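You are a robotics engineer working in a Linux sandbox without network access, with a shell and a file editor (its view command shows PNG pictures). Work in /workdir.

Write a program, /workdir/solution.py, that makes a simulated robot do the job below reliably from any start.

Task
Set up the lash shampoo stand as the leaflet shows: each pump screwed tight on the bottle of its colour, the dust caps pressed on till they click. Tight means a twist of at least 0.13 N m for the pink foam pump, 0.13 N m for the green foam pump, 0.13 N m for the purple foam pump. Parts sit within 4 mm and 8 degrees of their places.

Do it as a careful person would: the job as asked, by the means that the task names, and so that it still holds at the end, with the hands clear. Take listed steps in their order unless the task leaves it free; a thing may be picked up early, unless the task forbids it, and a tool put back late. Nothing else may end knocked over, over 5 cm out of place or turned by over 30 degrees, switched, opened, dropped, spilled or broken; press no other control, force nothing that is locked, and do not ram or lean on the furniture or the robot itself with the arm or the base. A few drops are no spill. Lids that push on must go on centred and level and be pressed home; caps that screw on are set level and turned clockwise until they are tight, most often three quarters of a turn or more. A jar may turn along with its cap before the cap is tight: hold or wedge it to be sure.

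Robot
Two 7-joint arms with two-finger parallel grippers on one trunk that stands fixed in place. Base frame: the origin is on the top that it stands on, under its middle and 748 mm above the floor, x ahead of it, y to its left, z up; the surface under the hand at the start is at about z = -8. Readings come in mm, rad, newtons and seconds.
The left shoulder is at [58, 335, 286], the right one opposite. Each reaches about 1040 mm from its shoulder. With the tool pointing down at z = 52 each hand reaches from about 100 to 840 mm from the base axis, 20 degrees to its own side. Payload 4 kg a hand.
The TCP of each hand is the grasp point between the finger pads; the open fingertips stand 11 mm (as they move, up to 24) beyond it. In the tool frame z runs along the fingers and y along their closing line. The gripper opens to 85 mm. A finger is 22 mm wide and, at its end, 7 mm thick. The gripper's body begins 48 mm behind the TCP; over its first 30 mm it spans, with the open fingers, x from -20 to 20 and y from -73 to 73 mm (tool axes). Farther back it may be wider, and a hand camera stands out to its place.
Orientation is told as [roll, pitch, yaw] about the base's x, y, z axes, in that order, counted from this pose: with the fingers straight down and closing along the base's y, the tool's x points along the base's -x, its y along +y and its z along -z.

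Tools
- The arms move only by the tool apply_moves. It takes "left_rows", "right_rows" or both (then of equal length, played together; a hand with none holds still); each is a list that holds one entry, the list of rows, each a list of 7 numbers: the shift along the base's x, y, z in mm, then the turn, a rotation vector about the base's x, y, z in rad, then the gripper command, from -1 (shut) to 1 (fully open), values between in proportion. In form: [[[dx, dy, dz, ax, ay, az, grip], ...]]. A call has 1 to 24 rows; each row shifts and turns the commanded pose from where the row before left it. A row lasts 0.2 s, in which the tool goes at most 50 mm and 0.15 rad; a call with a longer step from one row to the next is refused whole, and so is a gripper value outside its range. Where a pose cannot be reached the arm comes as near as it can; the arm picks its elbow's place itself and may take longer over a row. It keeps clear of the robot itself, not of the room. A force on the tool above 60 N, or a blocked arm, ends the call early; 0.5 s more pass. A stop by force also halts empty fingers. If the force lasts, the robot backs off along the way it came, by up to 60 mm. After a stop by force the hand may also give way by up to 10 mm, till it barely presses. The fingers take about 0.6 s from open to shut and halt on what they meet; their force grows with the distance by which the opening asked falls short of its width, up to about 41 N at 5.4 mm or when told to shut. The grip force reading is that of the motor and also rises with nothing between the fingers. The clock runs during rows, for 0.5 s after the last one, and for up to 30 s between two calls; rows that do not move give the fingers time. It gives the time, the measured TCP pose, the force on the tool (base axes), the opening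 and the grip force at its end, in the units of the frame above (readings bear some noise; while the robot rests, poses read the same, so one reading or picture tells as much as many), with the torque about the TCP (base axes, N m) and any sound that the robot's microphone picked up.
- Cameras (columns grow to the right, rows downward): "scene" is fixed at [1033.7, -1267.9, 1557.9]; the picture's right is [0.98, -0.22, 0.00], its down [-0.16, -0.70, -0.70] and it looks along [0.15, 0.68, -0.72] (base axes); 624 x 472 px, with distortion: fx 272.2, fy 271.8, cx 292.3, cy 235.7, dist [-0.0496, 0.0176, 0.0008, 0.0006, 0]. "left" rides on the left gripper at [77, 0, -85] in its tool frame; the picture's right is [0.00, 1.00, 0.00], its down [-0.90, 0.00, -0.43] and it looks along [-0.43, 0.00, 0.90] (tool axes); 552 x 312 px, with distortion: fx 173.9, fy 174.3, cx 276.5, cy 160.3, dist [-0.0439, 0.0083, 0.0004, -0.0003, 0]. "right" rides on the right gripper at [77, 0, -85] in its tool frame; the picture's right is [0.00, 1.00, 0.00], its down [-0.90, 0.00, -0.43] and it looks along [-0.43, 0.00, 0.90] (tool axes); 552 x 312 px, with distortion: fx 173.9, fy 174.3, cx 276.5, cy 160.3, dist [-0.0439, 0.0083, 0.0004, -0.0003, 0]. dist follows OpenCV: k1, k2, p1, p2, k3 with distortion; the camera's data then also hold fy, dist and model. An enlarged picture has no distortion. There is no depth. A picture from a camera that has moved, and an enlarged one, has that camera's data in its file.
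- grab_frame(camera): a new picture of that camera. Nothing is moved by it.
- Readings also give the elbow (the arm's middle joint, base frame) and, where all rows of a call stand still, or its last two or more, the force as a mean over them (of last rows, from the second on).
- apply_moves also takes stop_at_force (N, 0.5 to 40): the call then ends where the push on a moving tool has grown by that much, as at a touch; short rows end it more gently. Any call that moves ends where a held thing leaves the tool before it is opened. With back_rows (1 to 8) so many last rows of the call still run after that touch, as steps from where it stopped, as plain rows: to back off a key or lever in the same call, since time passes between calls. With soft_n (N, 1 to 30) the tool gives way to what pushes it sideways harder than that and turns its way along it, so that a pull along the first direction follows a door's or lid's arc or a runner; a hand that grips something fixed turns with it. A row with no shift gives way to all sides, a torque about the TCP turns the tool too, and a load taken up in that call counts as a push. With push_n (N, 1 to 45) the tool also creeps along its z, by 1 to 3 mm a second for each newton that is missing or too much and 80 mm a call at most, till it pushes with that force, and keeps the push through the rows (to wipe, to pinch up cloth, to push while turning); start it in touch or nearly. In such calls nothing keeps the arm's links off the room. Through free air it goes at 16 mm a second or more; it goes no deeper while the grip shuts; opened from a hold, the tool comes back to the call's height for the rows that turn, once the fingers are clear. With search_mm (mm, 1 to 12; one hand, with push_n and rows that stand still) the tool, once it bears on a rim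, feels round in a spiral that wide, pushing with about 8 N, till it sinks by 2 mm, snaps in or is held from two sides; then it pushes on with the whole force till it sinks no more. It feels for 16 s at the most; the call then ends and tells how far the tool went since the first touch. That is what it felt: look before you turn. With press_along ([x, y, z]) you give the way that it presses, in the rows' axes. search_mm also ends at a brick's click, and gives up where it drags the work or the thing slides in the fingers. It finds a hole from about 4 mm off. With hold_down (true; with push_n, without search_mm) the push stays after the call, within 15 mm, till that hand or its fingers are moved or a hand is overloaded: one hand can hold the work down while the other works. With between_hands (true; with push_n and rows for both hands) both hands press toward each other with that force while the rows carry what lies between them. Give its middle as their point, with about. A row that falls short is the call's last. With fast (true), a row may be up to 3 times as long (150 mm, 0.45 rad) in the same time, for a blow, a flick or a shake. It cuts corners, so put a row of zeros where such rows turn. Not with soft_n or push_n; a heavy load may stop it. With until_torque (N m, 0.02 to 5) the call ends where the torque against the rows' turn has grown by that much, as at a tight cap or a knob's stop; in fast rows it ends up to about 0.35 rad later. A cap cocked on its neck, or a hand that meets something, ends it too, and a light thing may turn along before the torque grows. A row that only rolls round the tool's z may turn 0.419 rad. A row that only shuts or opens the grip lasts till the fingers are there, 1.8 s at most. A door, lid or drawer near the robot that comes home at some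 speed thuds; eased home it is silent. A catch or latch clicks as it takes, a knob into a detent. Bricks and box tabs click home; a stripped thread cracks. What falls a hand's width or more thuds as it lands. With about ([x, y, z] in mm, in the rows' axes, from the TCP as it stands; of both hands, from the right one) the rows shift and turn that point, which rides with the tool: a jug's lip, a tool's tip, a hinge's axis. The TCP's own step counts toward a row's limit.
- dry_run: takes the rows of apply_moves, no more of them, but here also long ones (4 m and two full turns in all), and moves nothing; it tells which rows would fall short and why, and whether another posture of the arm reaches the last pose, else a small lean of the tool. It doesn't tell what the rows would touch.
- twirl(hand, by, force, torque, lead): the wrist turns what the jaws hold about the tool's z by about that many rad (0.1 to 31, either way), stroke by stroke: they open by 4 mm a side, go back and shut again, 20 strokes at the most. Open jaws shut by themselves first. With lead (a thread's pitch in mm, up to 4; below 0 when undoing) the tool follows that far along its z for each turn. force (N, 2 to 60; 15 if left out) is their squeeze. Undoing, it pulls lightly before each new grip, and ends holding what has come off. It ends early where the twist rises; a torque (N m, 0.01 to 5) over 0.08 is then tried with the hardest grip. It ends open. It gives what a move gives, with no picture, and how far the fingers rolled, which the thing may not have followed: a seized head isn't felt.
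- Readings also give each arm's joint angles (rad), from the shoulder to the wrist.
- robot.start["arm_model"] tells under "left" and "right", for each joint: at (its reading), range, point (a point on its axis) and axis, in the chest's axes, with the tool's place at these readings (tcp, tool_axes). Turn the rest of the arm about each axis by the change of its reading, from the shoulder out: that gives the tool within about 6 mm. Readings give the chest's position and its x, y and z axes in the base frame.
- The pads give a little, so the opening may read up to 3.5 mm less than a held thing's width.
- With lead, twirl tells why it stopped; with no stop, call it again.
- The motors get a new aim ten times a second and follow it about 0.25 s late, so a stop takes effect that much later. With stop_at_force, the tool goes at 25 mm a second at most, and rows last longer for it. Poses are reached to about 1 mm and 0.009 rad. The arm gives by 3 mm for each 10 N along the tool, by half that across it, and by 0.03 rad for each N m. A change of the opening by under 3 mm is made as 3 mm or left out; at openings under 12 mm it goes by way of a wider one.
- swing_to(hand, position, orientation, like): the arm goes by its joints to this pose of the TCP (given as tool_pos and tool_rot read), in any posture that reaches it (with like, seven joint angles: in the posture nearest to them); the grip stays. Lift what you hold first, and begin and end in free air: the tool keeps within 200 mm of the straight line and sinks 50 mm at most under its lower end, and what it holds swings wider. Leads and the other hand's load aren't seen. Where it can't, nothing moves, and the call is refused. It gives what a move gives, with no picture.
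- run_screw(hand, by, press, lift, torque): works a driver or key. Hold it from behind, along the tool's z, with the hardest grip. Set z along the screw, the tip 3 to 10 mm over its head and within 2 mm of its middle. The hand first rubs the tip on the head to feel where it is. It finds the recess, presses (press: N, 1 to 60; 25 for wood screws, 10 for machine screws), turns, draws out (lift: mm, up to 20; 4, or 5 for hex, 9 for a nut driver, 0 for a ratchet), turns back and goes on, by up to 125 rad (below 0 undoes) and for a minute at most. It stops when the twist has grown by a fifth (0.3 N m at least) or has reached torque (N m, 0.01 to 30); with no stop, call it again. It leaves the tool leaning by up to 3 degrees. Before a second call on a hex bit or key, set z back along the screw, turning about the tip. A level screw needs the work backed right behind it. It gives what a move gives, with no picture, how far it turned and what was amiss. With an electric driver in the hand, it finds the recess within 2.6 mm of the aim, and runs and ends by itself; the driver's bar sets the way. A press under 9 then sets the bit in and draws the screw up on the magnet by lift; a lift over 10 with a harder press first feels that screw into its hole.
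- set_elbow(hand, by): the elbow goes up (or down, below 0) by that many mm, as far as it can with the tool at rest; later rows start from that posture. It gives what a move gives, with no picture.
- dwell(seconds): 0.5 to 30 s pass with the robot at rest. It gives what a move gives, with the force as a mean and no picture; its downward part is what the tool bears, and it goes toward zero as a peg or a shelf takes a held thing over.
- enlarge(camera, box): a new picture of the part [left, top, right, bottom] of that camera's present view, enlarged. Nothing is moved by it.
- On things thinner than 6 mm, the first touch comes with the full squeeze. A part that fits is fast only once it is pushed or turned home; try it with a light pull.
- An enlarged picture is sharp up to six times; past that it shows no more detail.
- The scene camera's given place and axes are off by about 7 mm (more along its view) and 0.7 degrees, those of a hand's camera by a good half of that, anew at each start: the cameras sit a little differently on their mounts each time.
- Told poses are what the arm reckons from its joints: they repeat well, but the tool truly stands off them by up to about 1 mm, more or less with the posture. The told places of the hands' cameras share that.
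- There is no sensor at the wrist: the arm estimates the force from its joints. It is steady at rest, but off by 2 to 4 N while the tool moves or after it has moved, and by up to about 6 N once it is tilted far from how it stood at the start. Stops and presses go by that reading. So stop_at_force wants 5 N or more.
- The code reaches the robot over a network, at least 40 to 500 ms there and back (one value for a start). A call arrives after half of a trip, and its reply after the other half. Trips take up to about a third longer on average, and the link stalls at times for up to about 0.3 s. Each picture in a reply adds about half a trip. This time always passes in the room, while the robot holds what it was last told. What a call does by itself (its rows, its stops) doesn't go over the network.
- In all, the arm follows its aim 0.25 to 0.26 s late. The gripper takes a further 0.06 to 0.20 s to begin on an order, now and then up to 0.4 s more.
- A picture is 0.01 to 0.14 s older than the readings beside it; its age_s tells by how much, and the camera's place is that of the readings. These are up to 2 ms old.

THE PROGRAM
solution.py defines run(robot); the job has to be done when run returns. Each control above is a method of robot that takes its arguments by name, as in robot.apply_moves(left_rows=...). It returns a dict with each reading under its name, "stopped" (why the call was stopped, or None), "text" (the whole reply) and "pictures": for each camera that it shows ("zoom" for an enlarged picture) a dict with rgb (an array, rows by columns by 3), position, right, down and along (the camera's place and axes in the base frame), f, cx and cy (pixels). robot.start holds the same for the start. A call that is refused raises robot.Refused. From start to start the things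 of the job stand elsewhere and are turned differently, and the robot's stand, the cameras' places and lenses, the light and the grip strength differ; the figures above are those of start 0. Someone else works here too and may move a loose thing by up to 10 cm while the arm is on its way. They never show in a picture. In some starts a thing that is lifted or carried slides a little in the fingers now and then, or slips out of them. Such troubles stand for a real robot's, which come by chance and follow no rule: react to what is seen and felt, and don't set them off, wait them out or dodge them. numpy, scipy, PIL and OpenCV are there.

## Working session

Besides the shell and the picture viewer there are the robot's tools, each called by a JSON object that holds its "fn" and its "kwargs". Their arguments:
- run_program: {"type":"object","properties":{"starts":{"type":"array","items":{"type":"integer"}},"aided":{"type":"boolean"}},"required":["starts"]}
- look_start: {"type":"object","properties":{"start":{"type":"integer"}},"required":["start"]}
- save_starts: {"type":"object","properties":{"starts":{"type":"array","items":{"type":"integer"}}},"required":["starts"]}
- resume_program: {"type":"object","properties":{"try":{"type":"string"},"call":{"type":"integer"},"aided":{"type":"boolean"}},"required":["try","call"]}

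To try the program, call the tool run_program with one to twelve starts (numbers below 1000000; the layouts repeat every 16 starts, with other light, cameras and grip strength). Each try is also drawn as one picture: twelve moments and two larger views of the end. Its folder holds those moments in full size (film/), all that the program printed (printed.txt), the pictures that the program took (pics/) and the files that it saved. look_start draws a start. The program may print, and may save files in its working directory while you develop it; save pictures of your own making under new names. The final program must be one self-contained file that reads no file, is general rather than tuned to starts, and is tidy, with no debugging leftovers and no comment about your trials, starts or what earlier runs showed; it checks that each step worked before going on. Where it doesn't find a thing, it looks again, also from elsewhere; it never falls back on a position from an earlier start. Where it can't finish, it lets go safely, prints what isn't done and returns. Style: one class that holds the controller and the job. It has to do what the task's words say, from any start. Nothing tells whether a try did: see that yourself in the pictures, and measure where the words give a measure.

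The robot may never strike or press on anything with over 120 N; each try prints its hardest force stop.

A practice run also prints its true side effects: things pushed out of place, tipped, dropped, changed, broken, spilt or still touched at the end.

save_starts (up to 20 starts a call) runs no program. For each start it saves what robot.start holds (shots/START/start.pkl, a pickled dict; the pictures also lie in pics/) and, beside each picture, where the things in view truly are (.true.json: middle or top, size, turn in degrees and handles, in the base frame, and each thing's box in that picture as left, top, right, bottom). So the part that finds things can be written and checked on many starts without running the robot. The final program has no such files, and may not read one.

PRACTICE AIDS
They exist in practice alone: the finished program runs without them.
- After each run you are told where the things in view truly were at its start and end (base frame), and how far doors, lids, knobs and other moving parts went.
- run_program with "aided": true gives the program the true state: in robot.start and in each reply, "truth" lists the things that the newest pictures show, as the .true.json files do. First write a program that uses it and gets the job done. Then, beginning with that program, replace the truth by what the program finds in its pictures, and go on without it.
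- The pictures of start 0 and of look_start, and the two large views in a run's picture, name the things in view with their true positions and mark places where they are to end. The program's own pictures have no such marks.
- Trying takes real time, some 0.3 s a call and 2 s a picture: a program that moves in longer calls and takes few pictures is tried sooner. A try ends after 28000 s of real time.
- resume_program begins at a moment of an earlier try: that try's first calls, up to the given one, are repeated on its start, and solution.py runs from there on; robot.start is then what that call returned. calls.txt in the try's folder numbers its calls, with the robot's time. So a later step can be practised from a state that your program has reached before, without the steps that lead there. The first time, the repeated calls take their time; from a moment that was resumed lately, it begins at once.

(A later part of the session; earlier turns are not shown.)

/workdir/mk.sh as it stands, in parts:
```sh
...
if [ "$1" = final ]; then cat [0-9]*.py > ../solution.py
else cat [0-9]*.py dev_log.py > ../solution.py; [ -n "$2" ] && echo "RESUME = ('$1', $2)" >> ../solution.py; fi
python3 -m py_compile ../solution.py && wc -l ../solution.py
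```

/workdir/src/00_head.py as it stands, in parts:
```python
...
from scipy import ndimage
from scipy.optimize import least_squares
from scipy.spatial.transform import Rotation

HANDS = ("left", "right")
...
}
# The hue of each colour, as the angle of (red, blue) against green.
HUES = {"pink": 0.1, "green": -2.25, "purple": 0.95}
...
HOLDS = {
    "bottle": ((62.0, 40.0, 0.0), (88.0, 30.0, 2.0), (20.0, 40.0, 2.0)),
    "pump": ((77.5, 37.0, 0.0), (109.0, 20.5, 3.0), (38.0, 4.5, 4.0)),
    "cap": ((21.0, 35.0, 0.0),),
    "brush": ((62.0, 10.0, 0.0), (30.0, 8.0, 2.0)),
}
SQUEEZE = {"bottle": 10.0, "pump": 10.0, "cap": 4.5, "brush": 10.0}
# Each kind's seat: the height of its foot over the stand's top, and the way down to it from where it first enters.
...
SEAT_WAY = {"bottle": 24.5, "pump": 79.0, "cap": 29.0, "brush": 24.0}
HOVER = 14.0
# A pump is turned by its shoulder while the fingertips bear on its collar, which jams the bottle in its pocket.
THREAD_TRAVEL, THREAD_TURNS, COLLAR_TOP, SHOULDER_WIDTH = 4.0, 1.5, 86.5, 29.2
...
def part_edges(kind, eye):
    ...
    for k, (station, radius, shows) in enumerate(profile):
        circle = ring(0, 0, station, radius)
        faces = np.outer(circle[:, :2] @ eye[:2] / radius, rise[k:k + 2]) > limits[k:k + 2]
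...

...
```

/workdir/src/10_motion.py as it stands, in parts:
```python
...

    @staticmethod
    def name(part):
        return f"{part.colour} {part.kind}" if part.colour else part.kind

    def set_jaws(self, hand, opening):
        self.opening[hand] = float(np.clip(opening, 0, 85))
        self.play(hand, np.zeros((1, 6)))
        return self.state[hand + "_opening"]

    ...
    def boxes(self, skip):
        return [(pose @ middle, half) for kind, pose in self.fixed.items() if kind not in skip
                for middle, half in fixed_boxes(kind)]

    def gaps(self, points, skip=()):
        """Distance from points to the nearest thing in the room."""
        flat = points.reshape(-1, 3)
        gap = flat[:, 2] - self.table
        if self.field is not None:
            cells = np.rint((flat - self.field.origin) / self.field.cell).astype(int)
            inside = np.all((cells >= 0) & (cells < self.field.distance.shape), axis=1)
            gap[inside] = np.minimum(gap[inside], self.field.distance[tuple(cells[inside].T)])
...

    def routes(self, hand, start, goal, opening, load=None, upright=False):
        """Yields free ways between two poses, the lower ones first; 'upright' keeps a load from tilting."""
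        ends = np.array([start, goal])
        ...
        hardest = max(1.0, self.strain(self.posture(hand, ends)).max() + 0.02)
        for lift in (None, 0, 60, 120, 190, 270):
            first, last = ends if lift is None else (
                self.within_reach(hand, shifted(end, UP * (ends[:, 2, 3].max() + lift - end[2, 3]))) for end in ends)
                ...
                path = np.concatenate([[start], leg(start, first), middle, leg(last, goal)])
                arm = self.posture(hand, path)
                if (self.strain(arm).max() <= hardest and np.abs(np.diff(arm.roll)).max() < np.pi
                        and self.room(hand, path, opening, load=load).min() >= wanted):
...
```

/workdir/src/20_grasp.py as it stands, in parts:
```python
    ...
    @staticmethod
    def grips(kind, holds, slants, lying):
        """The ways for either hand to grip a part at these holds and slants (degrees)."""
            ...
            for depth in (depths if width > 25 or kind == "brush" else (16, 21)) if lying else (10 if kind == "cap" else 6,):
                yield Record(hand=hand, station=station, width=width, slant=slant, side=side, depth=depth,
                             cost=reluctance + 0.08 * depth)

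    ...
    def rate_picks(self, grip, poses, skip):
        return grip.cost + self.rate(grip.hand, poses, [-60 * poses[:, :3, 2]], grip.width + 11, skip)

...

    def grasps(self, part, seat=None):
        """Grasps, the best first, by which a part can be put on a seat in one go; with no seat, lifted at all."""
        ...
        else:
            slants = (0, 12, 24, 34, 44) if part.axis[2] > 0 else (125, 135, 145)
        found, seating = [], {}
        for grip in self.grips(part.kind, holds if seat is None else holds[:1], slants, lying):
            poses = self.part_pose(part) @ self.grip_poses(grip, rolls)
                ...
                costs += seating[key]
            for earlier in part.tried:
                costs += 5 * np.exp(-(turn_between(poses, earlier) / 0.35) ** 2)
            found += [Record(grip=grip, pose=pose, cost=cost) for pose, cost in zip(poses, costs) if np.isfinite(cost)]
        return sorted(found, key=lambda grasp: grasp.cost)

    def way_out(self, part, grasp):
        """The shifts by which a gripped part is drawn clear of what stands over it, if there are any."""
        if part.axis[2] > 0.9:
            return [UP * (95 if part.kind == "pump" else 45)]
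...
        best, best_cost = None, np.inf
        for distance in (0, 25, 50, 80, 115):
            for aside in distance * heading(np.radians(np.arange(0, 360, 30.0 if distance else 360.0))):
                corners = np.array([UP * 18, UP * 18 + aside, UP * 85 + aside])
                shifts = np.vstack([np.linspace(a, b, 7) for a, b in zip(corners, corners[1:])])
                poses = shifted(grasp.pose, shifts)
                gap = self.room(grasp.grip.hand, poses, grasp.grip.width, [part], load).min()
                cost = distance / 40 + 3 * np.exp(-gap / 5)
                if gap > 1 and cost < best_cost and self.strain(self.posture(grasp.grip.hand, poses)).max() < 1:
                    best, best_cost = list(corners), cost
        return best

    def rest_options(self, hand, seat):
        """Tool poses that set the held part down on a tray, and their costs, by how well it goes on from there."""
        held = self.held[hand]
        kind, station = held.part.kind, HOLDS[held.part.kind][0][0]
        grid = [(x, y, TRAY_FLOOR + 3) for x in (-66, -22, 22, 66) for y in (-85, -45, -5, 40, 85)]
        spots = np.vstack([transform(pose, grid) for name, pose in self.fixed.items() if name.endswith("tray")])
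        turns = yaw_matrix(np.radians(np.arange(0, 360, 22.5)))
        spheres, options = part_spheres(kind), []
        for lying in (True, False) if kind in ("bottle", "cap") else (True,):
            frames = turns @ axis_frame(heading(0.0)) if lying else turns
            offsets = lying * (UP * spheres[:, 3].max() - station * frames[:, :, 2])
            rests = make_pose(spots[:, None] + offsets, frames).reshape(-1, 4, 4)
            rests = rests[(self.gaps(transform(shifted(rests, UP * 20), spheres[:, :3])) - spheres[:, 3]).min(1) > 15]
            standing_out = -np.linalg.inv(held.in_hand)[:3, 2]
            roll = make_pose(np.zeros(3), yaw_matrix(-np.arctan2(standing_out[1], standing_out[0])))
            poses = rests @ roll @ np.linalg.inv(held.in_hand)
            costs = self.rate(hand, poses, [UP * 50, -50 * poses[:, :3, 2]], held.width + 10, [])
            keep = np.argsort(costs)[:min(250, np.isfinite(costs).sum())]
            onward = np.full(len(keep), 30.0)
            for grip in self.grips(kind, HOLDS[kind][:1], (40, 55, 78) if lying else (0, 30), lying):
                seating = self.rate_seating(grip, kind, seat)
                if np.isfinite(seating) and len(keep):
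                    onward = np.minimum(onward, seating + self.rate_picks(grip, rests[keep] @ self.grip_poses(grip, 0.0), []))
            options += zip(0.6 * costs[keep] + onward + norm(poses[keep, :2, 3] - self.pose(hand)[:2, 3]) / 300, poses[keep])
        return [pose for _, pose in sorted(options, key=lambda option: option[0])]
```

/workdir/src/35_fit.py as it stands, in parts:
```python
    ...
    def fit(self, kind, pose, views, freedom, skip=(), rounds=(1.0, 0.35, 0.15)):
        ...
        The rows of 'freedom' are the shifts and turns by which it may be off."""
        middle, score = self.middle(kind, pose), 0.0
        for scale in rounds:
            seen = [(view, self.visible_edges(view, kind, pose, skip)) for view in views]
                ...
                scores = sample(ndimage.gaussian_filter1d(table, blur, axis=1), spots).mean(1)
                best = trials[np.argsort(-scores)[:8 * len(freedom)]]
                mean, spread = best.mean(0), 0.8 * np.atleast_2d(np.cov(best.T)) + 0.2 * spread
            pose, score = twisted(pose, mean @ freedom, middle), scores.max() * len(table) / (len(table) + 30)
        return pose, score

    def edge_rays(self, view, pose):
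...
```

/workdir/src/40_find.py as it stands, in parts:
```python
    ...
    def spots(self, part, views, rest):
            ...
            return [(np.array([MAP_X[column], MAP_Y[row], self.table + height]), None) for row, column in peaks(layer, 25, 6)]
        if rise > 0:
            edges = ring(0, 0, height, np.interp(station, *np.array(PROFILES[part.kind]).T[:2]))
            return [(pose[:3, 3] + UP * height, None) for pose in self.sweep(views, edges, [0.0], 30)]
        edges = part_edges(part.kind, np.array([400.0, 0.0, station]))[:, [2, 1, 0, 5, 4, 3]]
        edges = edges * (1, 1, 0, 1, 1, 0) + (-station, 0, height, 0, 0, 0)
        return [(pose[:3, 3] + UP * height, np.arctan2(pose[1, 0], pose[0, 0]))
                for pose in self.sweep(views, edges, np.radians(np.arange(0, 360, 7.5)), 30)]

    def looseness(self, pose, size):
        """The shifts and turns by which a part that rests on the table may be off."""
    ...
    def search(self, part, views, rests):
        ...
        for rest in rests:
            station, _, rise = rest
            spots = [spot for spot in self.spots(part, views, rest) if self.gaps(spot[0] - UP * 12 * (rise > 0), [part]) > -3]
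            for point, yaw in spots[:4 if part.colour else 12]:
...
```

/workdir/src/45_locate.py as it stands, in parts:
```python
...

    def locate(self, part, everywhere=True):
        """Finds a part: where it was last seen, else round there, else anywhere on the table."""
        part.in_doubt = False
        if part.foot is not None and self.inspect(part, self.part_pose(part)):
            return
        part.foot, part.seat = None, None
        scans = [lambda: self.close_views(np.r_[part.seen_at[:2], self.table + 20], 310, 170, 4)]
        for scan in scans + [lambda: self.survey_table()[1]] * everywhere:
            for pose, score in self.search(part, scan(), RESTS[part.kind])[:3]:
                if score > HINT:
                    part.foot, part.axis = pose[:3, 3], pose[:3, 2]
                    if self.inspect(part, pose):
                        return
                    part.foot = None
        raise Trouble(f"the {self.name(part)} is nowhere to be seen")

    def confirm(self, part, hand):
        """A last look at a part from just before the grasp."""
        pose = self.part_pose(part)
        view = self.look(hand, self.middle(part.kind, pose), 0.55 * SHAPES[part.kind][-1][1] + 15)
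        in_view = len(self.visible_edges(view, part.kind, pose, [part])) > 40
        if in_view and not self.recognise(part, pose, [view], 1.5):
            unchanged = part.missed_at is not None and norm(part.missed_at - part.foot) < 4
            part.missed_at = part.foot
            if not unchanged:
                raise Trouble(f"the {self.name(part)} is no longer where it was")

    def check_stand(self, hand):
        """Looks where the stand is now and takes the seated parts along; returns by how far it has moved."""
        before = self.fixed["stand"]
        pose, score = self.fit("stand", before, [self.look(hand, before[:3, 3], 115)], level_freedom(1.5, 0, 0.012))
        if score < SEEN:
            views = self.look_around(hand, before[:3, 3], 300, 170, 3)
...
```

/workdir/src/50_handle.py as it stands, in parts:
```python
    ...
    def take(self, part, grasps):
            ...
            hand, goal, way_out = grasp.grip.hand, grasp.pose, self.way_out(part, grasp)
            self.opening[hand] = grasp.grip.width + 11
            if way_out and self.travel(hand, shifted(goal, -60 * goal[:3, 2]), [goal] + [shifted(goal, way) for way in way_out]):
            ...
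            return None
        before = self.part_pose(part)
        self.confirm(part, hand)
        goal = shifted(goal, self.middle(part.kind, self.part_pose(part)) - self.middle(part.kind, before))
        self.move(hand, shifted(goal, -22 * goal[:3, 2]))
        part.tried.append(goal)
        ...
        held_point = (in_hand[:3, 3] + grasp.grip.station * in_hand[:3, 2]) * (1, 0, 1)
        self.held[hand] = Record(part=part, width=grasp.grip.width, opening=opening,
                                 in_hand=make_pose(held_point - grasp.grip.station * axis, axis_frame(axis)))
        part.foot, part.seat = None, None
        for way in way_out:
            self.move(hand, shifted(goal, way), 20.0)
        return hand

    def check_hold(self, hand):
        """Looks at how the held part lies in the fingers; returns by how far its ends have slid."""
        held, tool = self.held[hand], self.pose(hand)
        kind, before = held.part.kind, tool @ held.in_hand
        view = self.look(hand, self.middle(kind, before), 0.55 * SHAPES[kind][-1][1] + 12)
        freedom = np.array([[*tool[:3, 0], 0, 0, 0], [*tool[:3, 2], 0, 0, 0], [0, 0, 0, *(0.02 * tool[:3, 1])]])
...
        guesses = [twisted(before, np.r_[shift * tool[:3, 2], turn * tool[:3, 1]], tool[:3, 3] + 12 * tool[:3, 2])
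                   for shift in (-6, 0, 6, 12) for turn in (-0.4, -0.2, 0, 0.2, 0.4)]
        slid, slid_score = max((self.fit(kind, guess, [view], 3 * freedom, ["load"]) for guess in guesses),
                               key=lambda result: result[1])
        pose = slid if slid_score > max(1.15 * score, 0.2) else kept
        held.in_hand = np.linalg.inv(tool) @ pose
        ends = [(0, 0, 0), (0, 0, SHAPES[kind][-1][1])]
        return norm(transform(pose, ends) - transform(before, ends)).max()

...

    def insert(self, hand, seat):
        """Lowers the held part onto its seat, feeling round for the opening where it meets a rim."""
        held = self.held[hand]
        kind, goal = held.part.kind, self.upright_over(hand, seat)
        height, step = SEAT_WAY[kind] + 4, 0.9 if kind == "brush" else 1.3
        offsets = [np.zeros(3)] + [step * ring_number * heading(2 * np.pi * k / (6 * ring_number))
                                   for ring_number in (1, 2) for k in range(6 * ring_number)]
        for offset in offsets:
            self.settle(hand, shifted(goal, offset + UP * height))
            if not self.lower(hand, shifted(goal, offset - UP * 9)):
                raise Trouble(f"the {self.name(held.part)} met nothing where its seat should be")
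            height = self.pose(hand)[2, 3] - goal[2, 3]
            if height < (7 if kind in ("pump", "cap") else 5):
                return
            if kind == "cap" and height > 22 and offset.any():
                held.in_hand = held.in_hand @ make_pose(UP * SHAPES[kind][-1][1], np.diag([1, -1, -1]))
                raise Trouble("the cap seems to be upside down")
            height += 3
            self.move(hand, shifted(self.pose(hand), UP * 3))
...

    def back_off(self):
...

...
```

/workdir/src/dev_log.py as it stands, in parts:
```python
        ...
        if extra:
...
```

View /workdir/tmp/m.png

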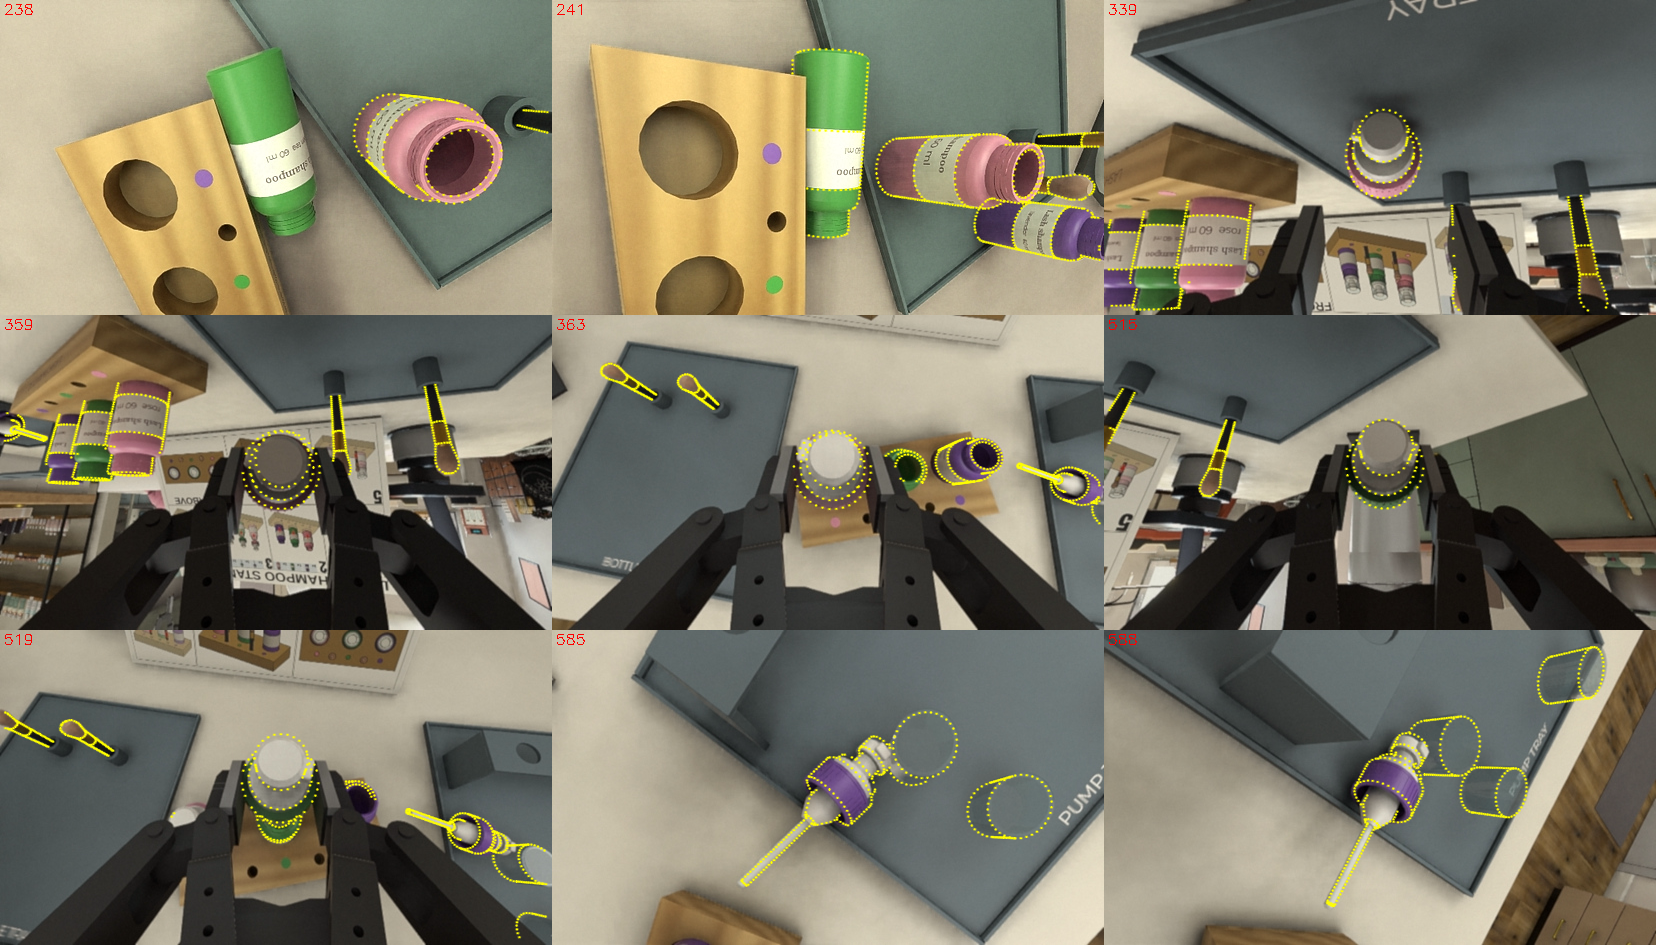

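View /workdir/runs/029_start33/film.png

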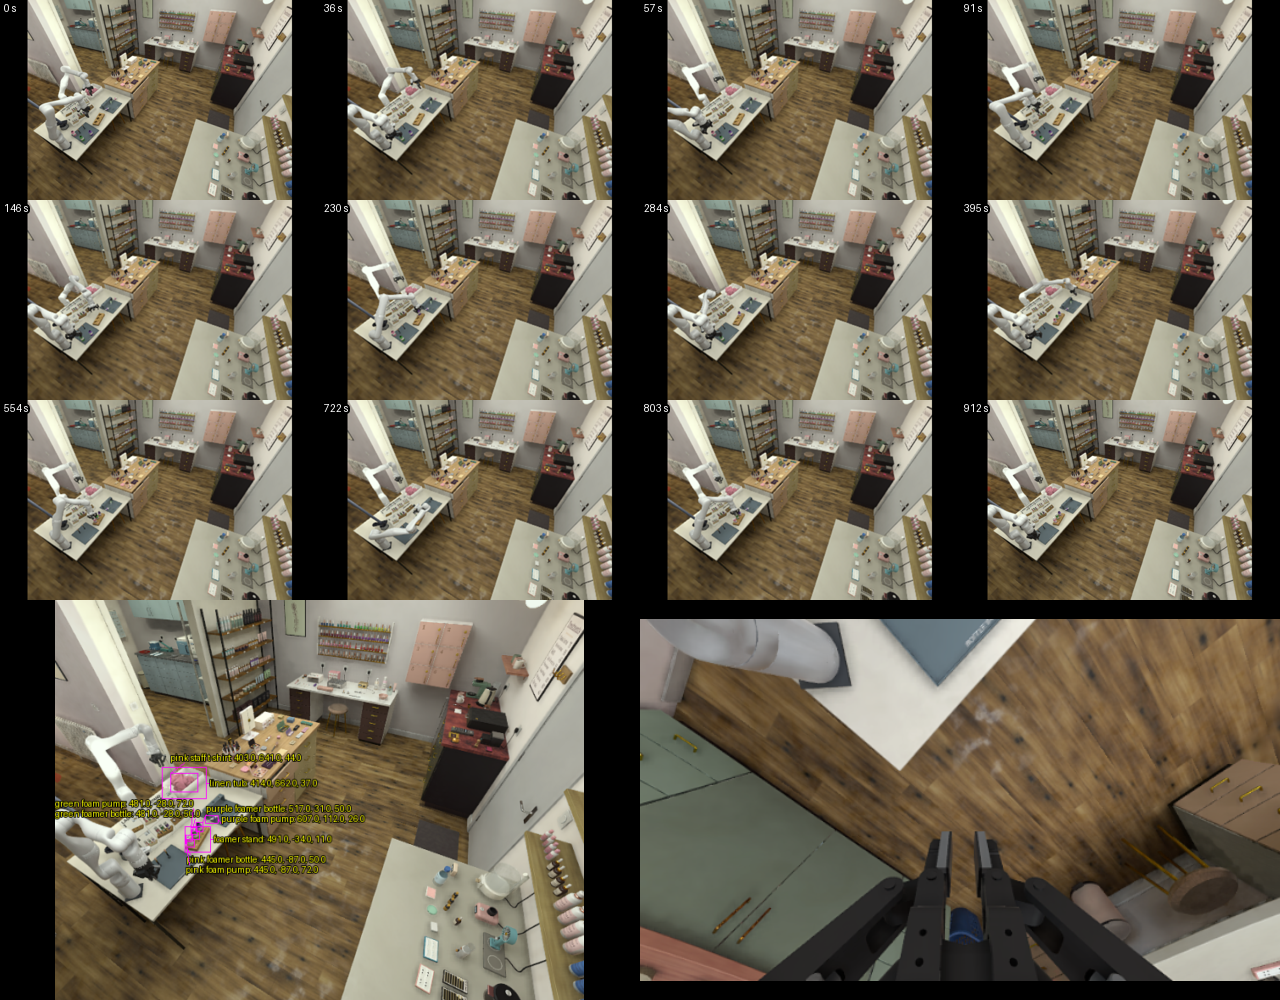

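```bash
cd /workdir; python3 - <<'E'
exec(open('tmp/ed.py').read())
sub('00_head.py','from scipy.optimize import least_squares\n','from scipy.optimize import least_squares\nfrom scipy.spatial import ConvexHull\n')
sub('00_head.py','''# The hue of each colour''','''# The same for a part that has fallen onto other things or leans on them.
ODD_RESTS = {
    "bottle": ((86, 118, 1.0), (86, 105, 0.9), (86, 75, 0.7), (86, 50, 0.35), (19, 52, 0.0), (19, 45, -0.4), (19, 80, -1.0)),
    "pump": ((77, 25, -0.6), (77, 35, -0.85), (77, 45, 0.5), (77, 52, 0.0), (77, 60, -0.7), (77, 80, 0.85), (77, 102, 0.0),
             (77, 112, 0.85), (77, 118, 0.3), (77, 105, -0.8)),
    "cap": ((33, 65, 1.0), (17, 50, 0.0), (33, 115, 1.0), (17, 100, 0.0), (33, 141, 1.0), (17, 125, 0.0)),
    "brush": ((50, 37, 0.0), (50, 24, 0.35), (50, 24, -0.35), (50, 45, 0.75), (50, 45, -0.75), (50, 75, 0.8), (50, 95, 0.0)),
}
# The hue of each colour''')
sub('00_head.py','''    "bottle": ((62.0, 40.0, 0.0), (88.0, 30.0, 2.0), (20.0, 40.0, 2.0)),
    "pump": ((77.5, 37.0, 0.0), (109.0, 20.5, 3.0), (38.0, 4.5, 4.0)),
    "cap": ((21.0, 35.0, 0.0),),
    "brush": ((62.0, 10.0, 0.0), (30.0, 8.0, 2.0)),''','''    "bottle": ((62.0, 40.0, 0.0), (40.0, 40.0, 0.5), (88.0, 30.0, 2.0), (15.0, 40.0, 2.0)),
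    "pump": ((77.5, 37.0, 0.0), (109.0, 20.5, 3.5), (38.0, 4.5, 3.5), (15.0, 4.5, 4.5)),
    "cap": ((21.0, 35.0, 0.0), (13.0, 35.0, 0.5)),
    "brush": ((62.0, 11.0, 0.0), (40.0, 10.0, 1.0), (15.0, 9.0, 2.0)),''')
sub('10_motion.py','''        return [(pose @ middle, half) for kind, pose in self.fixed.items() if kind not in skip
                for middle, half in fixed_boxes(kind)]
''','''        return [(pose @ middle, half) for kind, pose in self.fixed.items() if kind not in skip
                for middle, half in fixed_boxes(kind)["floor" in skip and kind.endswith("tray"):]]

    def overhang(self, points):
        """How far points lie outside the stretch of table on which the things of the job stand."""
        corners = np.vstack([transform(pose, half * np.array([(-1, -1, 0), (1, -1, 0), (1, 1, 0), (-1, 1, 0)]))
                             for pose, half in self.boxes(())])
        sides = ConvexHull(corners[:, :2]).equations
        return (points[..., :2] @ sides[:, :2].T + sides[:, 2]).max(-1)
''')
sub('10_motion.py','''        """Distance from points to the nearest thing in the room."""
        flat = points.reshape(-1, 3)
        gap = flat[:, 2] - self.table
''','''        """Distance from points to the nearest thing in the room but for the parts, or named things, to skip."""
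        flat = points.reshape(-1, 3)
        gap = flat[:, 2] - (-np.inf if "floor" in skip else self.table)
''')
sub('10_motion.py','''        for lift in (None, 0, 60, 120, 190, 270):
''','''        loaded = len(load) > 0
        for leeway, lift in itertools.product((30, 120, np.inf) if loaded else (np.inf,), (None, 0, 30, 60, 120, 190, 270)):
''')
sub('10_motion.py','''                arm = self.posture(hand, path)
                if (self.strain''','''                if loaded and self.overhang(path[:, :3, 3]).max() > max(*self.overhang(ends[:, :3, 3]), -90) + leeway:
                    continue
                arm = self.posture(hand, path)
                if (self.strain''')
sub('10_motion.py','''def routes(self, hand, start, goal, opening, load=None, upright=False):
        """Yields free ways between two poses, the lower ones first; 'upright' keeps a load from tilting."""''','''def routes(self, hand, start, goal, opening, load, upright):
        """Yields free ways between two poses, first the low ones that keep a load over the table."""''')
sub('20_grasp.py','''                yield Record(hand=hand, station=station, width=width, slant=slant, side=side, depth=depth,
                             cost=reluctance + 0.08 * depth)''','''                yield Record(hand=hand, station=station, width=width, opening=width + play, slant=slant, side=side,
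                             depth=depth, cost=reluctance + 0.08 * depth)''')
sub('20_grasp.py','def grips(kind, holds, slants, lying):','def grips(kind, holds, slants, lying, play=11.0):')
sub('20_grasp.py','[-60 * poses[:, :3, 2]], grip.width + 11, skip)','[-60 * poses[:, :3, 2]], grip.opening, skip)')
sub('20_grasp.py','def grasps(self, part, seat=None):','def grasps(self, part, seat=None, play=11.0):')
sub('20_grasp.py','holds[:1], slants, lying):','holds[:1], slants, lying, play):')
sub('20_grasp.py','''            slants = (0, 12, 24, 34, 44) if part.axis[2] > 0 else (125, 135, 145)''','''            slants = (0, 12, 24, 34, 44, 55) if part.axis[2] > 0 else (125, 135, 145)''')
func('20_grasp.py','way_out','''
    def way_out(self, part, grasp):
        """The shifts by which a gripped part is drawn clear of what stands over it, if there are any."""
        if part.axis[2] > 0.9:
            return [unit(UP + part.axis) * (95 if part.kind == "pump" else 45)]
        hand, width = grasp.grip.hand, grasp.grip.width
        load = placed(np.linalg.inv(grasp.pose) @ self.part_pose(part), part_spheres(part.kind))
        least = min(1.0, self.room(hand, shifted(grasp.pose, UP * 6), width, [part], load) - 1.5)
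        best, best_cost = None, np.inf
        for rise, distance in itertools.product((18, 8), (0, 25, 50, 80, 115)):
            for aside in distance * heading(np.radians(np.arange(0, 360, 30.0 if distance else 360.0))):
                corners = np.array([UP * rise, UP * rise + aside, UP * 85 + aside])
                poses = shifted(grasp.pose, np.vstack([np.linspace(a, b, 9) for a, b in zip(corners, corners[1:])]))
                gaps = self.room(hand, poses, width, [part], load)
                cost = distance / 40 + 3 * np.exp(-gaps.min() / 5) + 3 * np.exp(-gaps[9:].min() / 5)
                if gaps.min() > least and cost < best_cost and self.strain(self.posture(hand, poses)).max() < 1:
                    best, best_cost = list(corners), cost
        return best

    def pushes(self, part):
        """Pushes with the shut fingertips, the best first, that move a part toward free room."""
        spheres = placed(self.part_pose(part), part_spheres(part.kind))
        ways = heading(np.radians(np.arange(0, 360, 20.0)))
        moved = spheres[:, :3] + ways[:, None, None] * np.linspace(0, PUSH_WAY, 5)[:, None, None]
        gaps = np.minimum(self.gaps(moved, [part, "floor"]) - spheres[:, 3], 20)
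        gains = gaps[:, -1].mean(1) + 2 * gaps[:, 1:].min(2).mean(1) - np.maximum(self.overhang(moved[:, -1]).max(1) + 40, 0) / 3
        leans = np.vstack([np.zeros(3), 0.55 * heading(np.radians(np.arange(0, 360, 60.0)))])
        found = []
        for k, quarter in itertools.product(np.argsort(-gains)[:7], range(4)):
            axes = turn_matrix(leans) @ yaw_matrix(np.arctan2(ways[k, 1], ways[k, 0]) + quarter * np.pi / 2) @ TOOL_DOWN
            places = list(itertools.product(spheres[::2], (-0.3, 0.3, 0.7), (0, 12)))
            tips = np.array([sphere[:3] + UP * height * sphere[3] - ways[k] * (sphere[3] + (14, 10)[quarter % 2] + back)
                             for sphere, height, back in places])
            poses = make_pose(tips[:, None] - fingertip(0) * axes[:, :, 2], axes).reshape(-1, 4, 4)
            costs = np.add.outer([2 * height + back / 6 - sphere[3] / 8 for sphere, height, back in places], 3 * norm(leans)).ravel()
            for hand in HANDS:
                total = costs - gains[k] / 5 + self.rate(hand, poses, [-60 * poses[:, :3, 2]], 0.0, [])
                able = np.flatnonzero(np.isfinite(total))
                total = total[able] + self.rate(hand, poses[able], [ways[k] * PUSH_WAY], 0.0, [part])
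                found += [Record(hand=hand, pose=pose, way=ways[k] * PUSH_WAY, cost=cost)
                          for pose, cost in zip(poses[able], total + self.staleness(part, poses[able])) if np.isfinite(cost)]
        return sorted(found, key=lambda push: push.cost)
''')
sub('20_grasp.py','''            for earlier in part.tried:
                costs += 5 * np.exp(-(turn_between(poses, earlier) / 0.35) ** 2)
''','''            costs += self.staleness(part, poses)
''')
sub('20_grasp.py','''    def grasps(self, part''','''    @staticmethod
    def staleness(part, poses):
        """An added cost for tool poses like those that were of no use with a part."""
        return sum(4 * np.exp(-(turn_between(poses, earlier) / 0.35) ** 2 - (norm(poses[:, :3, 3] - earlier[:3, 3]) / 25) ** 2)
                   for earlier in part.tried)

    def grasps(self, part''')
sub('20_grasp.py','''        grid = [(x, y, TRAY_FLOOR + 3) for x in (-66, -22, 22, 66) for y in (-85, -45, -5, 40, 85)]
        spots = np.vstack([transform(pose, grid) for name, pose in self.fixed.items() if name.endswith("tray")])
''','''        spots = np.array([(x, y, self.table + 3) for x in MAP_X[::20] for y in MAP_Y[::20]])
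        spots = spots[self.overhang(spots) < -55]
        spots[:, 2] += TRAY_FLOOR * (self.gaps(spots) < 0)
''')
sub('20_grasp.py','''            costs = self.rate(hand, poses, [UP * 50, -50 * poses[:, :3, 2]], held.width + 10, [])
''','''            costs = 0.6 * self.rate(hand, poses, [UP * 50, -50 * poses[:, :3, 2]], held.width + 10, [])
            costs += sum(norm(poses[:, :2, 3] - end[:2, 3]) for end in (self.pose(hand), self.fixed["stand"])) / 170
            costs += (self.gaps(poses[:, :3, 3] * (1, 1, 0) + UP * (self.table + 3)) > 0) * (1.0 if kind == "pump" else 4.0)
''')
sub('20_grasp.py','''0.6 * costs[keep] + onward + norm(poses[keep, :2, 3] - self.pose(hand)[:2, 3]) / 300, poses[keep])''','''costs[keep] + onward, poses[keep])''')
sub('20_grasp.py','set the held part down on a tray, and their costs, by how well it goes on from there','set the held part down, first those on a tray nearby from where it goes on well')
sub('00_head.py','HOVER = 14.0\n','HOVER, PUSH_WAY = 14.0, 40.0\n')
# fit prior
sub('35_fit.py','''        middle, score = self.middle(kind, pose), 0.0
''','''        middle, score, moved = self.middle(kind, pose), 0.0, np.zeros(len(freedom))
''')
sub('35_fit.py','''                best = trials[np.argsort(-scores)[:8 * len(freedom)]]''','''                best = trials[np.argsort(0.004 * scores.max() * norm(moved + trials) ** 2 - scores)[:8 * len(freedom)]]''')
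sub('35_fit.py','''(len(table) + 30)
''','''(len(table) + 30)
            moved += mean
''')
func('40_find.py','looseness','''
    @staticmethod
    def looseness(pose, size, may_lean=False):
        """The shifts and turns by which a part that rests on the table may be off."""
        if abs(pose[2, 2]) > 0.9999 and not may_lean:
            return level_freedom(size, 0.6 * size)
        return np.vstack([level_freedom(size, 0.6 * size), np.hstack([np.zeros((2, 3)), pose[:3, :2].T * 0.03 * size])])
''')
sub('40_find.py','        if rise > 0:\n','        if rise == 1:\n')
sub('40_find.py','''        edges = edges * (1, 1, 0, 1, 1, 0) + (-station, 0, height, 0, 0, 0)
''','''        edges = (edges - (station, 0, 0, 0, 0, 0)) * (np.sqrt(1 - rise ** 2), 1, 0, 1, 1, 0) + (0, 0, height, 0, 0, 0)
''')
sub('40_find.py','UP * 12 * (rise > 0), [part]) > -3]','UP * 12 * (height < 40 and rise == 1), self.parts) > -3\n                     and not self.is_other(part, spot[0], station)]')
sub('40_find.py','''    def search(self, part, views, rests):''','''    def is_other(self, part, point, station):
        """Whether a point that was spotted lies within some other part, but for the pump under a cap."""
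        pumps = [other for other in self.parts if part.kind == "cap" and other.kind == "pump" and other.fast]
        return self.gaps(point, [part, "floor", *pumps, *self.fixed]) < 1

    def search(self, part, views, rests):'''.replace(', station',''))
sub('40_find.py','spot[0], station)]','spot[0])]')
func('45_locate.py','recognise','''
    def recognise(self, part, pose, views, size=4.0):
        """Whether the pictures show a part at about a pose; if so, notes just where."""
        pose, score = self.fit(part.kind, pose, views, self.looseness(pose, size, may_lean=True), [part])
        if abs(pose[2, 2]) > 0.96:
            upright = make_pose(np.zeros(3), axis_frame(UP * np.sign(pose[2, 2])))
            upright = shifted(upright, self.middle(part.kind, pose) - self.middle(part.kind, upright))
            upright, upright_score = self.fit(part.kind, upright, views, self.looseness(upright, 2.0), [part], (0.6, 0.2))
            if upright_score > 0.85 * score:
                pose, score = upright, upright_score
        seen = score * self.colour_share(part, pose, views) > SEEN
        if seen:
            self.note(part, pose)
        return seen
''')
func('45_locate.py','locate','''
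    def locate(self, part, everywhere=True):
        """Finds a part: where it was last seen, else round there, else anywhere on the table."""
        part.in_doubt = False
        if part.foot is not None and self.inspect(part, self.part_pose(part)):
            return
        part.foot, part.seat = None, None
        scans = [lambda: self.close_views(np.r_[part.seen_at[:2], self.table + 30], 310, 170, 4)]
        for scan in scans + [lambda: self.survey_table()[1]] * everywhere:
            views = scan()
            found = self.search(part, views, RESTS[part.kind])
            if not found or found[0][1] < 1.5 * SEEN:
                found = sorted(found + self.search(part, views, ODD_RESTS[part.kind]), key=lambda result: -result[1])
            for pose, score in found[:3]:
                if part.kind == "cap" and pose[:3, 2] @ part.axis < -0.5:
                    pose = pose @ CAP_FLIP
                if score > HINT and self.inspect(part, pose):
                    return
        raise Trouble(f"the {self.name(part)} is nowhere to be seen")
''')
sub('00_head.py','''SQUEEZE = {''','''CAP_FLIP = np.array([[1, 0, 0, 0], [0, -1, 0, 0], [0, 0, -1, 33.2], [0, 0, 0, 1]])
SQUEEZE = {''')
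func('45_locate.py','confirm','''
    def confirm(self, part, hand):
        """A last look at a part from just before the grasp."""
        pose = self.part_pose(part)
        view = self.look(hand, part.seen_at, 0.55 * SHAPES[part.kind][-1][1] + 15)
        across, up, along = axis_frame(unit(part.seen_at - view.told[:3, 3])).T
        freedom = np.array([[*(1.5 * across), 0, 0, 0], [*(1.5 * up), 0, 0, 0], [0, 0, 0, *(0.02 * along)]])
        found, score = self.fit(part.kind, pose, [view], freedom[:2 + (abs(part.axis[2]) < 0.9999)], [part])
        if score > 0.8 * SEEN and norm(found[:3, 3] - part.foot) < 7:
            self.note(part, found)
        elif len(self.visible_edges(view, part.kind, pose, [part])) > 40:
            unchanged = part.missed_at is not None and norm(part.missed_at - part.foot) < 4
            part.missed_at = part.foot
            if not unchanged:
                raise Trouble(f"the {self.name(part)} is no longer where it was")
''')
# handling
sub('50_handle.py','self.opening[hand] = grasp.grip.width + 11','self.opening[hand] = grasp.grip.opening')
sub('50_handle.py','''        before = self.part_pose(part)
        self.confirm(part, hand)
        goal = shifted(goal, self.middle(part.kind, self.part_pose(part)) - self.middle(part.kind, before))
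''','''        before = part.foot + grasp.grip.station * part.axis
        self.confirm(part, hand)
        goal = shifted(goal, (part.foot + grasp.grip.station * part.axis - before) * (1, 1, 0))
''')
sub('50_handle.py','opening=opening,\n','opening=opening, tries=0,\n')
sub('50_handle.py','''            self.move(hand, shifted(goal, way), 20.0)
        return hand
''','''            self.move(hand, shifted(goal, way), 20.0)
        self.check_hold(hand)
        return hand

    def nudge(self, part):
        """Pushes a part that can't be gripped where it lies a little way toward free room."""
        for push in distinct(self.pushes(part), lambda push: push.pose, 8):
            hand, hover, end = push.hand, shifted(push.pose, -60 * push.pose[:3, 2]), shifted(push.pose, push.way)
            self.opening[hand] = 1.0
            if self.travel(hand, hover, [push.pose, end]):
                part.tried.append(push.pose)
                if not self.lower(hand, push.pose):
                    self.move(hand, end, 10.0, stop_at_force=7)
                    self.move(hand, shifted(self.pose(hand), -0.15 * push.way))
                    self.note(part, shifted(self.part_pose(part), 0.7 * (self.pose(hand)[:3, 3] - push.pose[:3, 3])))
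                return self.back_off()
        raise Trouble(f"found no way to grip the {self.name(part)}")
''')
func('50_handle.py','insert','''
    def insert(self, hand, seat):
        """Lowers the held part onto its seat, feeling round for the opening where it meets a rim."""
        held = self.held[hand]
        kind, goal = held.part.kind, self.upright_over(hand, seat)
        height, step = SEAT_WAY[kind] + 8, {"brush": 1.2, "bottle": 1.3}.get(kind, 2.0)
        offsets = [np.zeros(3)] + [step * ring_number * heading(2 * np.pi * k / (6 * ring_number))
                                   for ring_number in (1, 2) for k in range(6 * ring_number)]
        for taps, offset in enumerate(offsets):
            self.settle(hand, shifted(goal, offset + UP * height))
            if not self.lower(hand, shifted(goal, offset - UP * 9)):
                raise Trouble(f"the {self.name(held.part)} met nothing where its seat should be")
            height = self.pose(hand)[2, 3] - goal[2, 3]
            if height < (6 if taps < 4 else min(SEAT_WAY[kind] - 10, 25)):
                return
            height += 4
            self.move(hand, shifted(self.pose(hand), UP * 4))
            if kind == "cap" and taps == 6:
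                held.in_hand = held.in_hand @ CAP_FLIP
                raise Trouble("the cap seems to be upside down")
        raise Trouble(f"the {self.name(held.part)} did not go in")
''')
func('50_handle.py','bring','''
    def pick_up(self, part, seat):
        """Takes a part, if it can by a grasp that also serves to seat it; returns the hand, or None."""
        direct = self.grasps(part, seat)
        return (self.take(part, [grasp for grasp in direct if grasp.cost < 9]) or self.take(part, self.grasps(part))
                or self.take(part, direct) or self.take(part, self.grasps(part, play=5.0)))

    def holder(self, part):
        return next((hand for hand in HANDS if self.held[hand] and self.held[hand].part is part), None)

    def bring(self, part, seat):
        """Puts a part on its seat, with a change of grip where that is needed, and sees that it is there."""
        for _ in range(6):
            if not self.holder(part):
                self.locate(part)
                for other in [other for other in self.parts if other.in_doubt]:
                    with contextlib.suppress(Trouble):
                        self.locate(other, everywhere=False)
                if self.is_on(part, seat):
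                    return
                if not self.pick_up(part, seat):
                    self.nudge(part)
                    continue
            hand = self.holder(part)
            self.held[hand].tries += 1
            if self.held[hand].tries <= 2 and self.fit_to_seat(hand) and self.carry(hand, seat):
                self.insert(hand, seat)
                self.let_go(hand)
            else:
                self.set_down(hand, seat)
        raise Trouble(f"the {self.name(part)} does not sit in its place")
''')
func('50_handle.py','is_on','''
    def is_on(self, part, seat):
        """Whether a part stands on a seat; if so, it is taken to go with the stand from now on."""
        def miss():
            return transform(np.linalg.inv(self.fixed["stand"]), [part.seen_at])[0] - self.middle(part.kind, make_pose(seat, np.eye(3)))

        part.seat = None
        if part.axis[2] > 0.99 and abs(miss()[2]) < 7:
            if 3 < norm(miss()[:2]) < 110:
                self.check_stand(min(HANDS, key=lambda hand: hand in self.parked))
            if norm(miss()[:2]) < 4.5:
                self.note_seated(part, seat)
        return part.seat is not None
''')
sub('50_handle.py','''        return abs(station - HOLDS[held.part.kind][0][0]) < 22''','''        return abs(station - HOLDS[held.part.kind][0][0]) < 20''')
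sub('50_handle.py','''        pose = slid if slid_score > max(1.15 * score, 0.2) else kept''','''        pose = slid if slid_score > max(1.15 * score, score + 0.07, SEEN + 0.03) else kept''')
sub('50_handle.py','''        kept, score = self.fit(kind, before, [view], 0.25 * freedom, ["load"], (1.0, 0.5))''','''        kept, score = self.fit(kind, before, [view], 0.4 * freedom, ["load"], (1.0, 0.5))''')
sub('60_job.py','''        if any(held and held.part is part for held in self.held.values()):
            return -1.0''','''        if self.holder(part):
            return -100.0''')
# dev log
sub('dev_log.py','''        ok = super().can_follow(hand, path); self.n += 1
        if not ok: self.say('   dry run refused', hand, path[-1][:3, 3])''','''        real = self.robot; got = []
        self.robot = Record(Refused=real.Refused, dry_run=lambda **a: got.append(real.dry_run(**a)) or got[-1])
        try: ok = super().can_follow(hand, path)
        finally: self.robot = real
        self.n += 1
        if not ok:
            self.say('   dry run refused', hand, path[-1][:3, 3], got[0]['text'][:330].replace('\\n', ' ') if got else 'REFUSED')
            self.dump('dry', state=self.snapshot(), hand=hand, path=path, text=got[0]['text'] if got else '')''')
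sub('dev_log.py',"ok = super().recognise(part, pose, views, size); p, s = self.last_fit","ok = super().recognise(part, pose, views, size); p, s = self.last_fit\n        if ok: p = self.part_pose(part); s = s if abs(p[2, 2]) > .9999 or abs(p[2, 2]) < .96 else self.scores[-2]")
sub('dev_log.py',"'locate take set_down","'locate nudge set_down")
sub('dev_log.py','''    def search(self''','''    def confirm(self, part, hand):
        st = pickle.dumps(self.snapshot()); a = part.seen_at
        try: super().confirm(part, hand)
        finally:
            self.dump('confirm', state=pickle.loads(st), hand=hand, views=[self.n]); p, s = self.last_fit
            self.say('confirm', f'{s:.2f}', 'moved', self.middle(part.kind, p) - a, self.err(part.kind, p, part.colour))
    def search(self''')
sub('dev_log.py',"extra = [l[:150] for","extra = [l.split(';')[0].replace('the force on the tool changed by as much as was asked', 'F')[:150] for")
E
cat > tmp/t_n.py <<'E'
exec(open('/workdir/tmp/lg.py').read())
L=Log('029_start32'); j=L.job(370,'attempt'); p=j.parts[1]
t=time.time(); print(len(j.grasps(p)),len(j.grasps(p,play=5.)),time.time()-t); P=j.pushes(p); print(len(P),time.time()-t,p.foot,p.axis,j.table)
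for q in distinct(P,lambda q:q.pose,8): print(q.hand,q.pose[:3,3]+fingertip(0)*q.pose[:3,2],q.pose[:3,2],q.way,q.cost)
t=time.time(); V=[L.view(i) for i in L.event(235,'search')['views']]; j=L.job(235,'search'); p=j.parts[1]
for R in RESTS,ODD_RESTS: print([(round(s,2),j.middle(p.kind,q)) for q,s in j.search(p,V,R[p.kind])[:3]],time.time()-t)
for p in (j.parts[3],j.parts[6],j.parts[8]):
  p=Record(**vars(p))
  for R in RESTS,ODD_RESTS: t=time.time(); print(p.kind,[(round(s,2),j.middle(p.kind,q)) for q,s in j.search(p,V,R[p.kind])[:3]],time.time()-t)
L=Log('029_start33'); j=L.job(638,'attempt'); p=j.parts[5]; G=j.grasps(p); print([j.way_out(p,g) for g in G[:2]])
j=L.job(315,'hold'); t=time.time(); R=j.rest_options('left',j.seat_for(j.held['left'].part)); print(time.time()-t,[r[:3,3] for r in R[:5]])
E
python3 tmp/t_n.py
```

```text
0 0 2.177550792694092
542 4.2904212474823 [ 453.06 -187.71   17.43] [-0.46  0.89 -0.07] -7.974061931520836
right [ 466.9  -209.83   21.98] [ 0.  0. -1.] [-20.    34.64   0.  ] -0.39818281633590324
right [ 466.9  -209.83   21.98] [ 0.  0. -1.] [-20.    34.64   0.  ] -0.3981828035390877
right [ 479.14 -199.56   21.98] [ 0.  0. -1.] [-30.64  25.71   0.  ] -0.1745360530574469
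right [ 479.14 -199.56   21.98] [ 0.  0. -1.] [-30.64  25.71   0.  ] -0.17453605296780736
right [ 458.9  -195.97   29.98] [ 0.  0. -1.] [-20.    34.64   0.  ] 0.04203091498389715
left [ 458.9  -195.97   29.98] [ 0.  0. -1.] [-20.    34.64   0.  ] 0.05561449469645341
left [ 479.14 -199.56    9.98] [ 0.45  0.26 -0.85] [-30.64  25.71   0.  ] 0.4464713838066761
right [ 476.08 -196.99    9.98] [ 0.  0. -1.] [-30.64  25.71   0.  ] 0.4869896732436336Traceback (most recent call last):
  File "/workdir/tmp/t_n.py", line 6, in <module>
    for R in RESTS,ODD_RESTS: print([(round(s,2),j.middle(p.kind,q)) for q,s in j.search(p,V,R[p.kind])[:3]],time.time()-t)
                                                                                ~~~~~~~~^^^^^^^^^^^^^^^
  File "/workdir/tmp/built.py", line 1179, in search
    spots = [spot for spot in self.spots(part, views, rest) if self.gaps(spot[0] - UP * 12 * (height < 40 and rise == 1), self.parts) > -3
                                                                                              ^^^^^^
NameError: name 'height' is not defined
```

```bash
cd /workdir; sed -i 's/station, _, rise = rest/station, height, rise = rest/' src/40_find.py; python3 tmp/t_n.py | tail -10 | cut -c1-330; ./mk.sh
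```

```text
[(np.float64(0.43), array([ 427.71, -136.71,   12.85]))] 0.8691377639770508
[(np.float64(0.43), array([ 427.75, -136.73,   12.87]))] 8.619424104690552
pump [(np.float64(0.16), array([ 810.08, -339.14,    9.43])), (np.float64(0.14), array([ 900.01, -461.74,    8.04])), (np.float64(0.12), array([ 815.49, -356.83,   24.22]))] 1.6303725242614746
pump [(np.float64(0.12), array([ 615.67, -324.73,  104.9 ])), (np.float64(0.11), array([ 786.47, -342.01,   36.91])), (np.float64(0.11), array([ 594.72, -306.99,  103.49]))] 11.439123153686523
brush [(np.float64(0.24), array([625.61,  49.68,   0.45])), (np.float64(0.23), array([ 222.34, -251.38,   -0.31])), (np.float64(0.21), array([ 165.58, -230.75,    0.67]))] 3.041158676147461
brush [(np.float64(0.32), array([501.11, -43.73,  17.33])), (np.float64(0.31), array([496.92, -37.33,  21.82])), (np.float64(0.3), array([498.53, -40.92,  22.1 ]))] 17.66991877555847
cap [(np.float64(0.36), array([644.46,   0.88,  11.91])), (np.float64(0.19), array([ 445.08, -176.29,   16.09])), (np.float64(0.17), array([ 420.1 , -113.16,   18.5 ]))] 2.5931200981140137
cap [(np.float64(0.19), array([ 269.78, -180.12,   93.51])), (np.float64(0.18), array([ 266.2 , -179.09,   55.33])), (np.float64(0.17), array([643.46, -65.04, 122.06]))] 8.122226238250732
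[[array([ 0.,  0., 18.]), array([-21.65, -12.5 ,  18.  ]), array([-21.65, -12.5 ,  85.  ])], [array([ 0.,  0., 18.]), array([-21.65, -12.5 ,  18.  ]), array([-21.65, -12.5 ,  85.  ])]]
2.3564093112945557 [array([560.  , 316.52,  32.03]), array([558.67, 316.78,  32.03]), array([478.67, 116.78,  32.03]), array([483.22, 121.33,  32.03]), array([397.54,  77.54,  32.03])]
1790 ../solution.py
```

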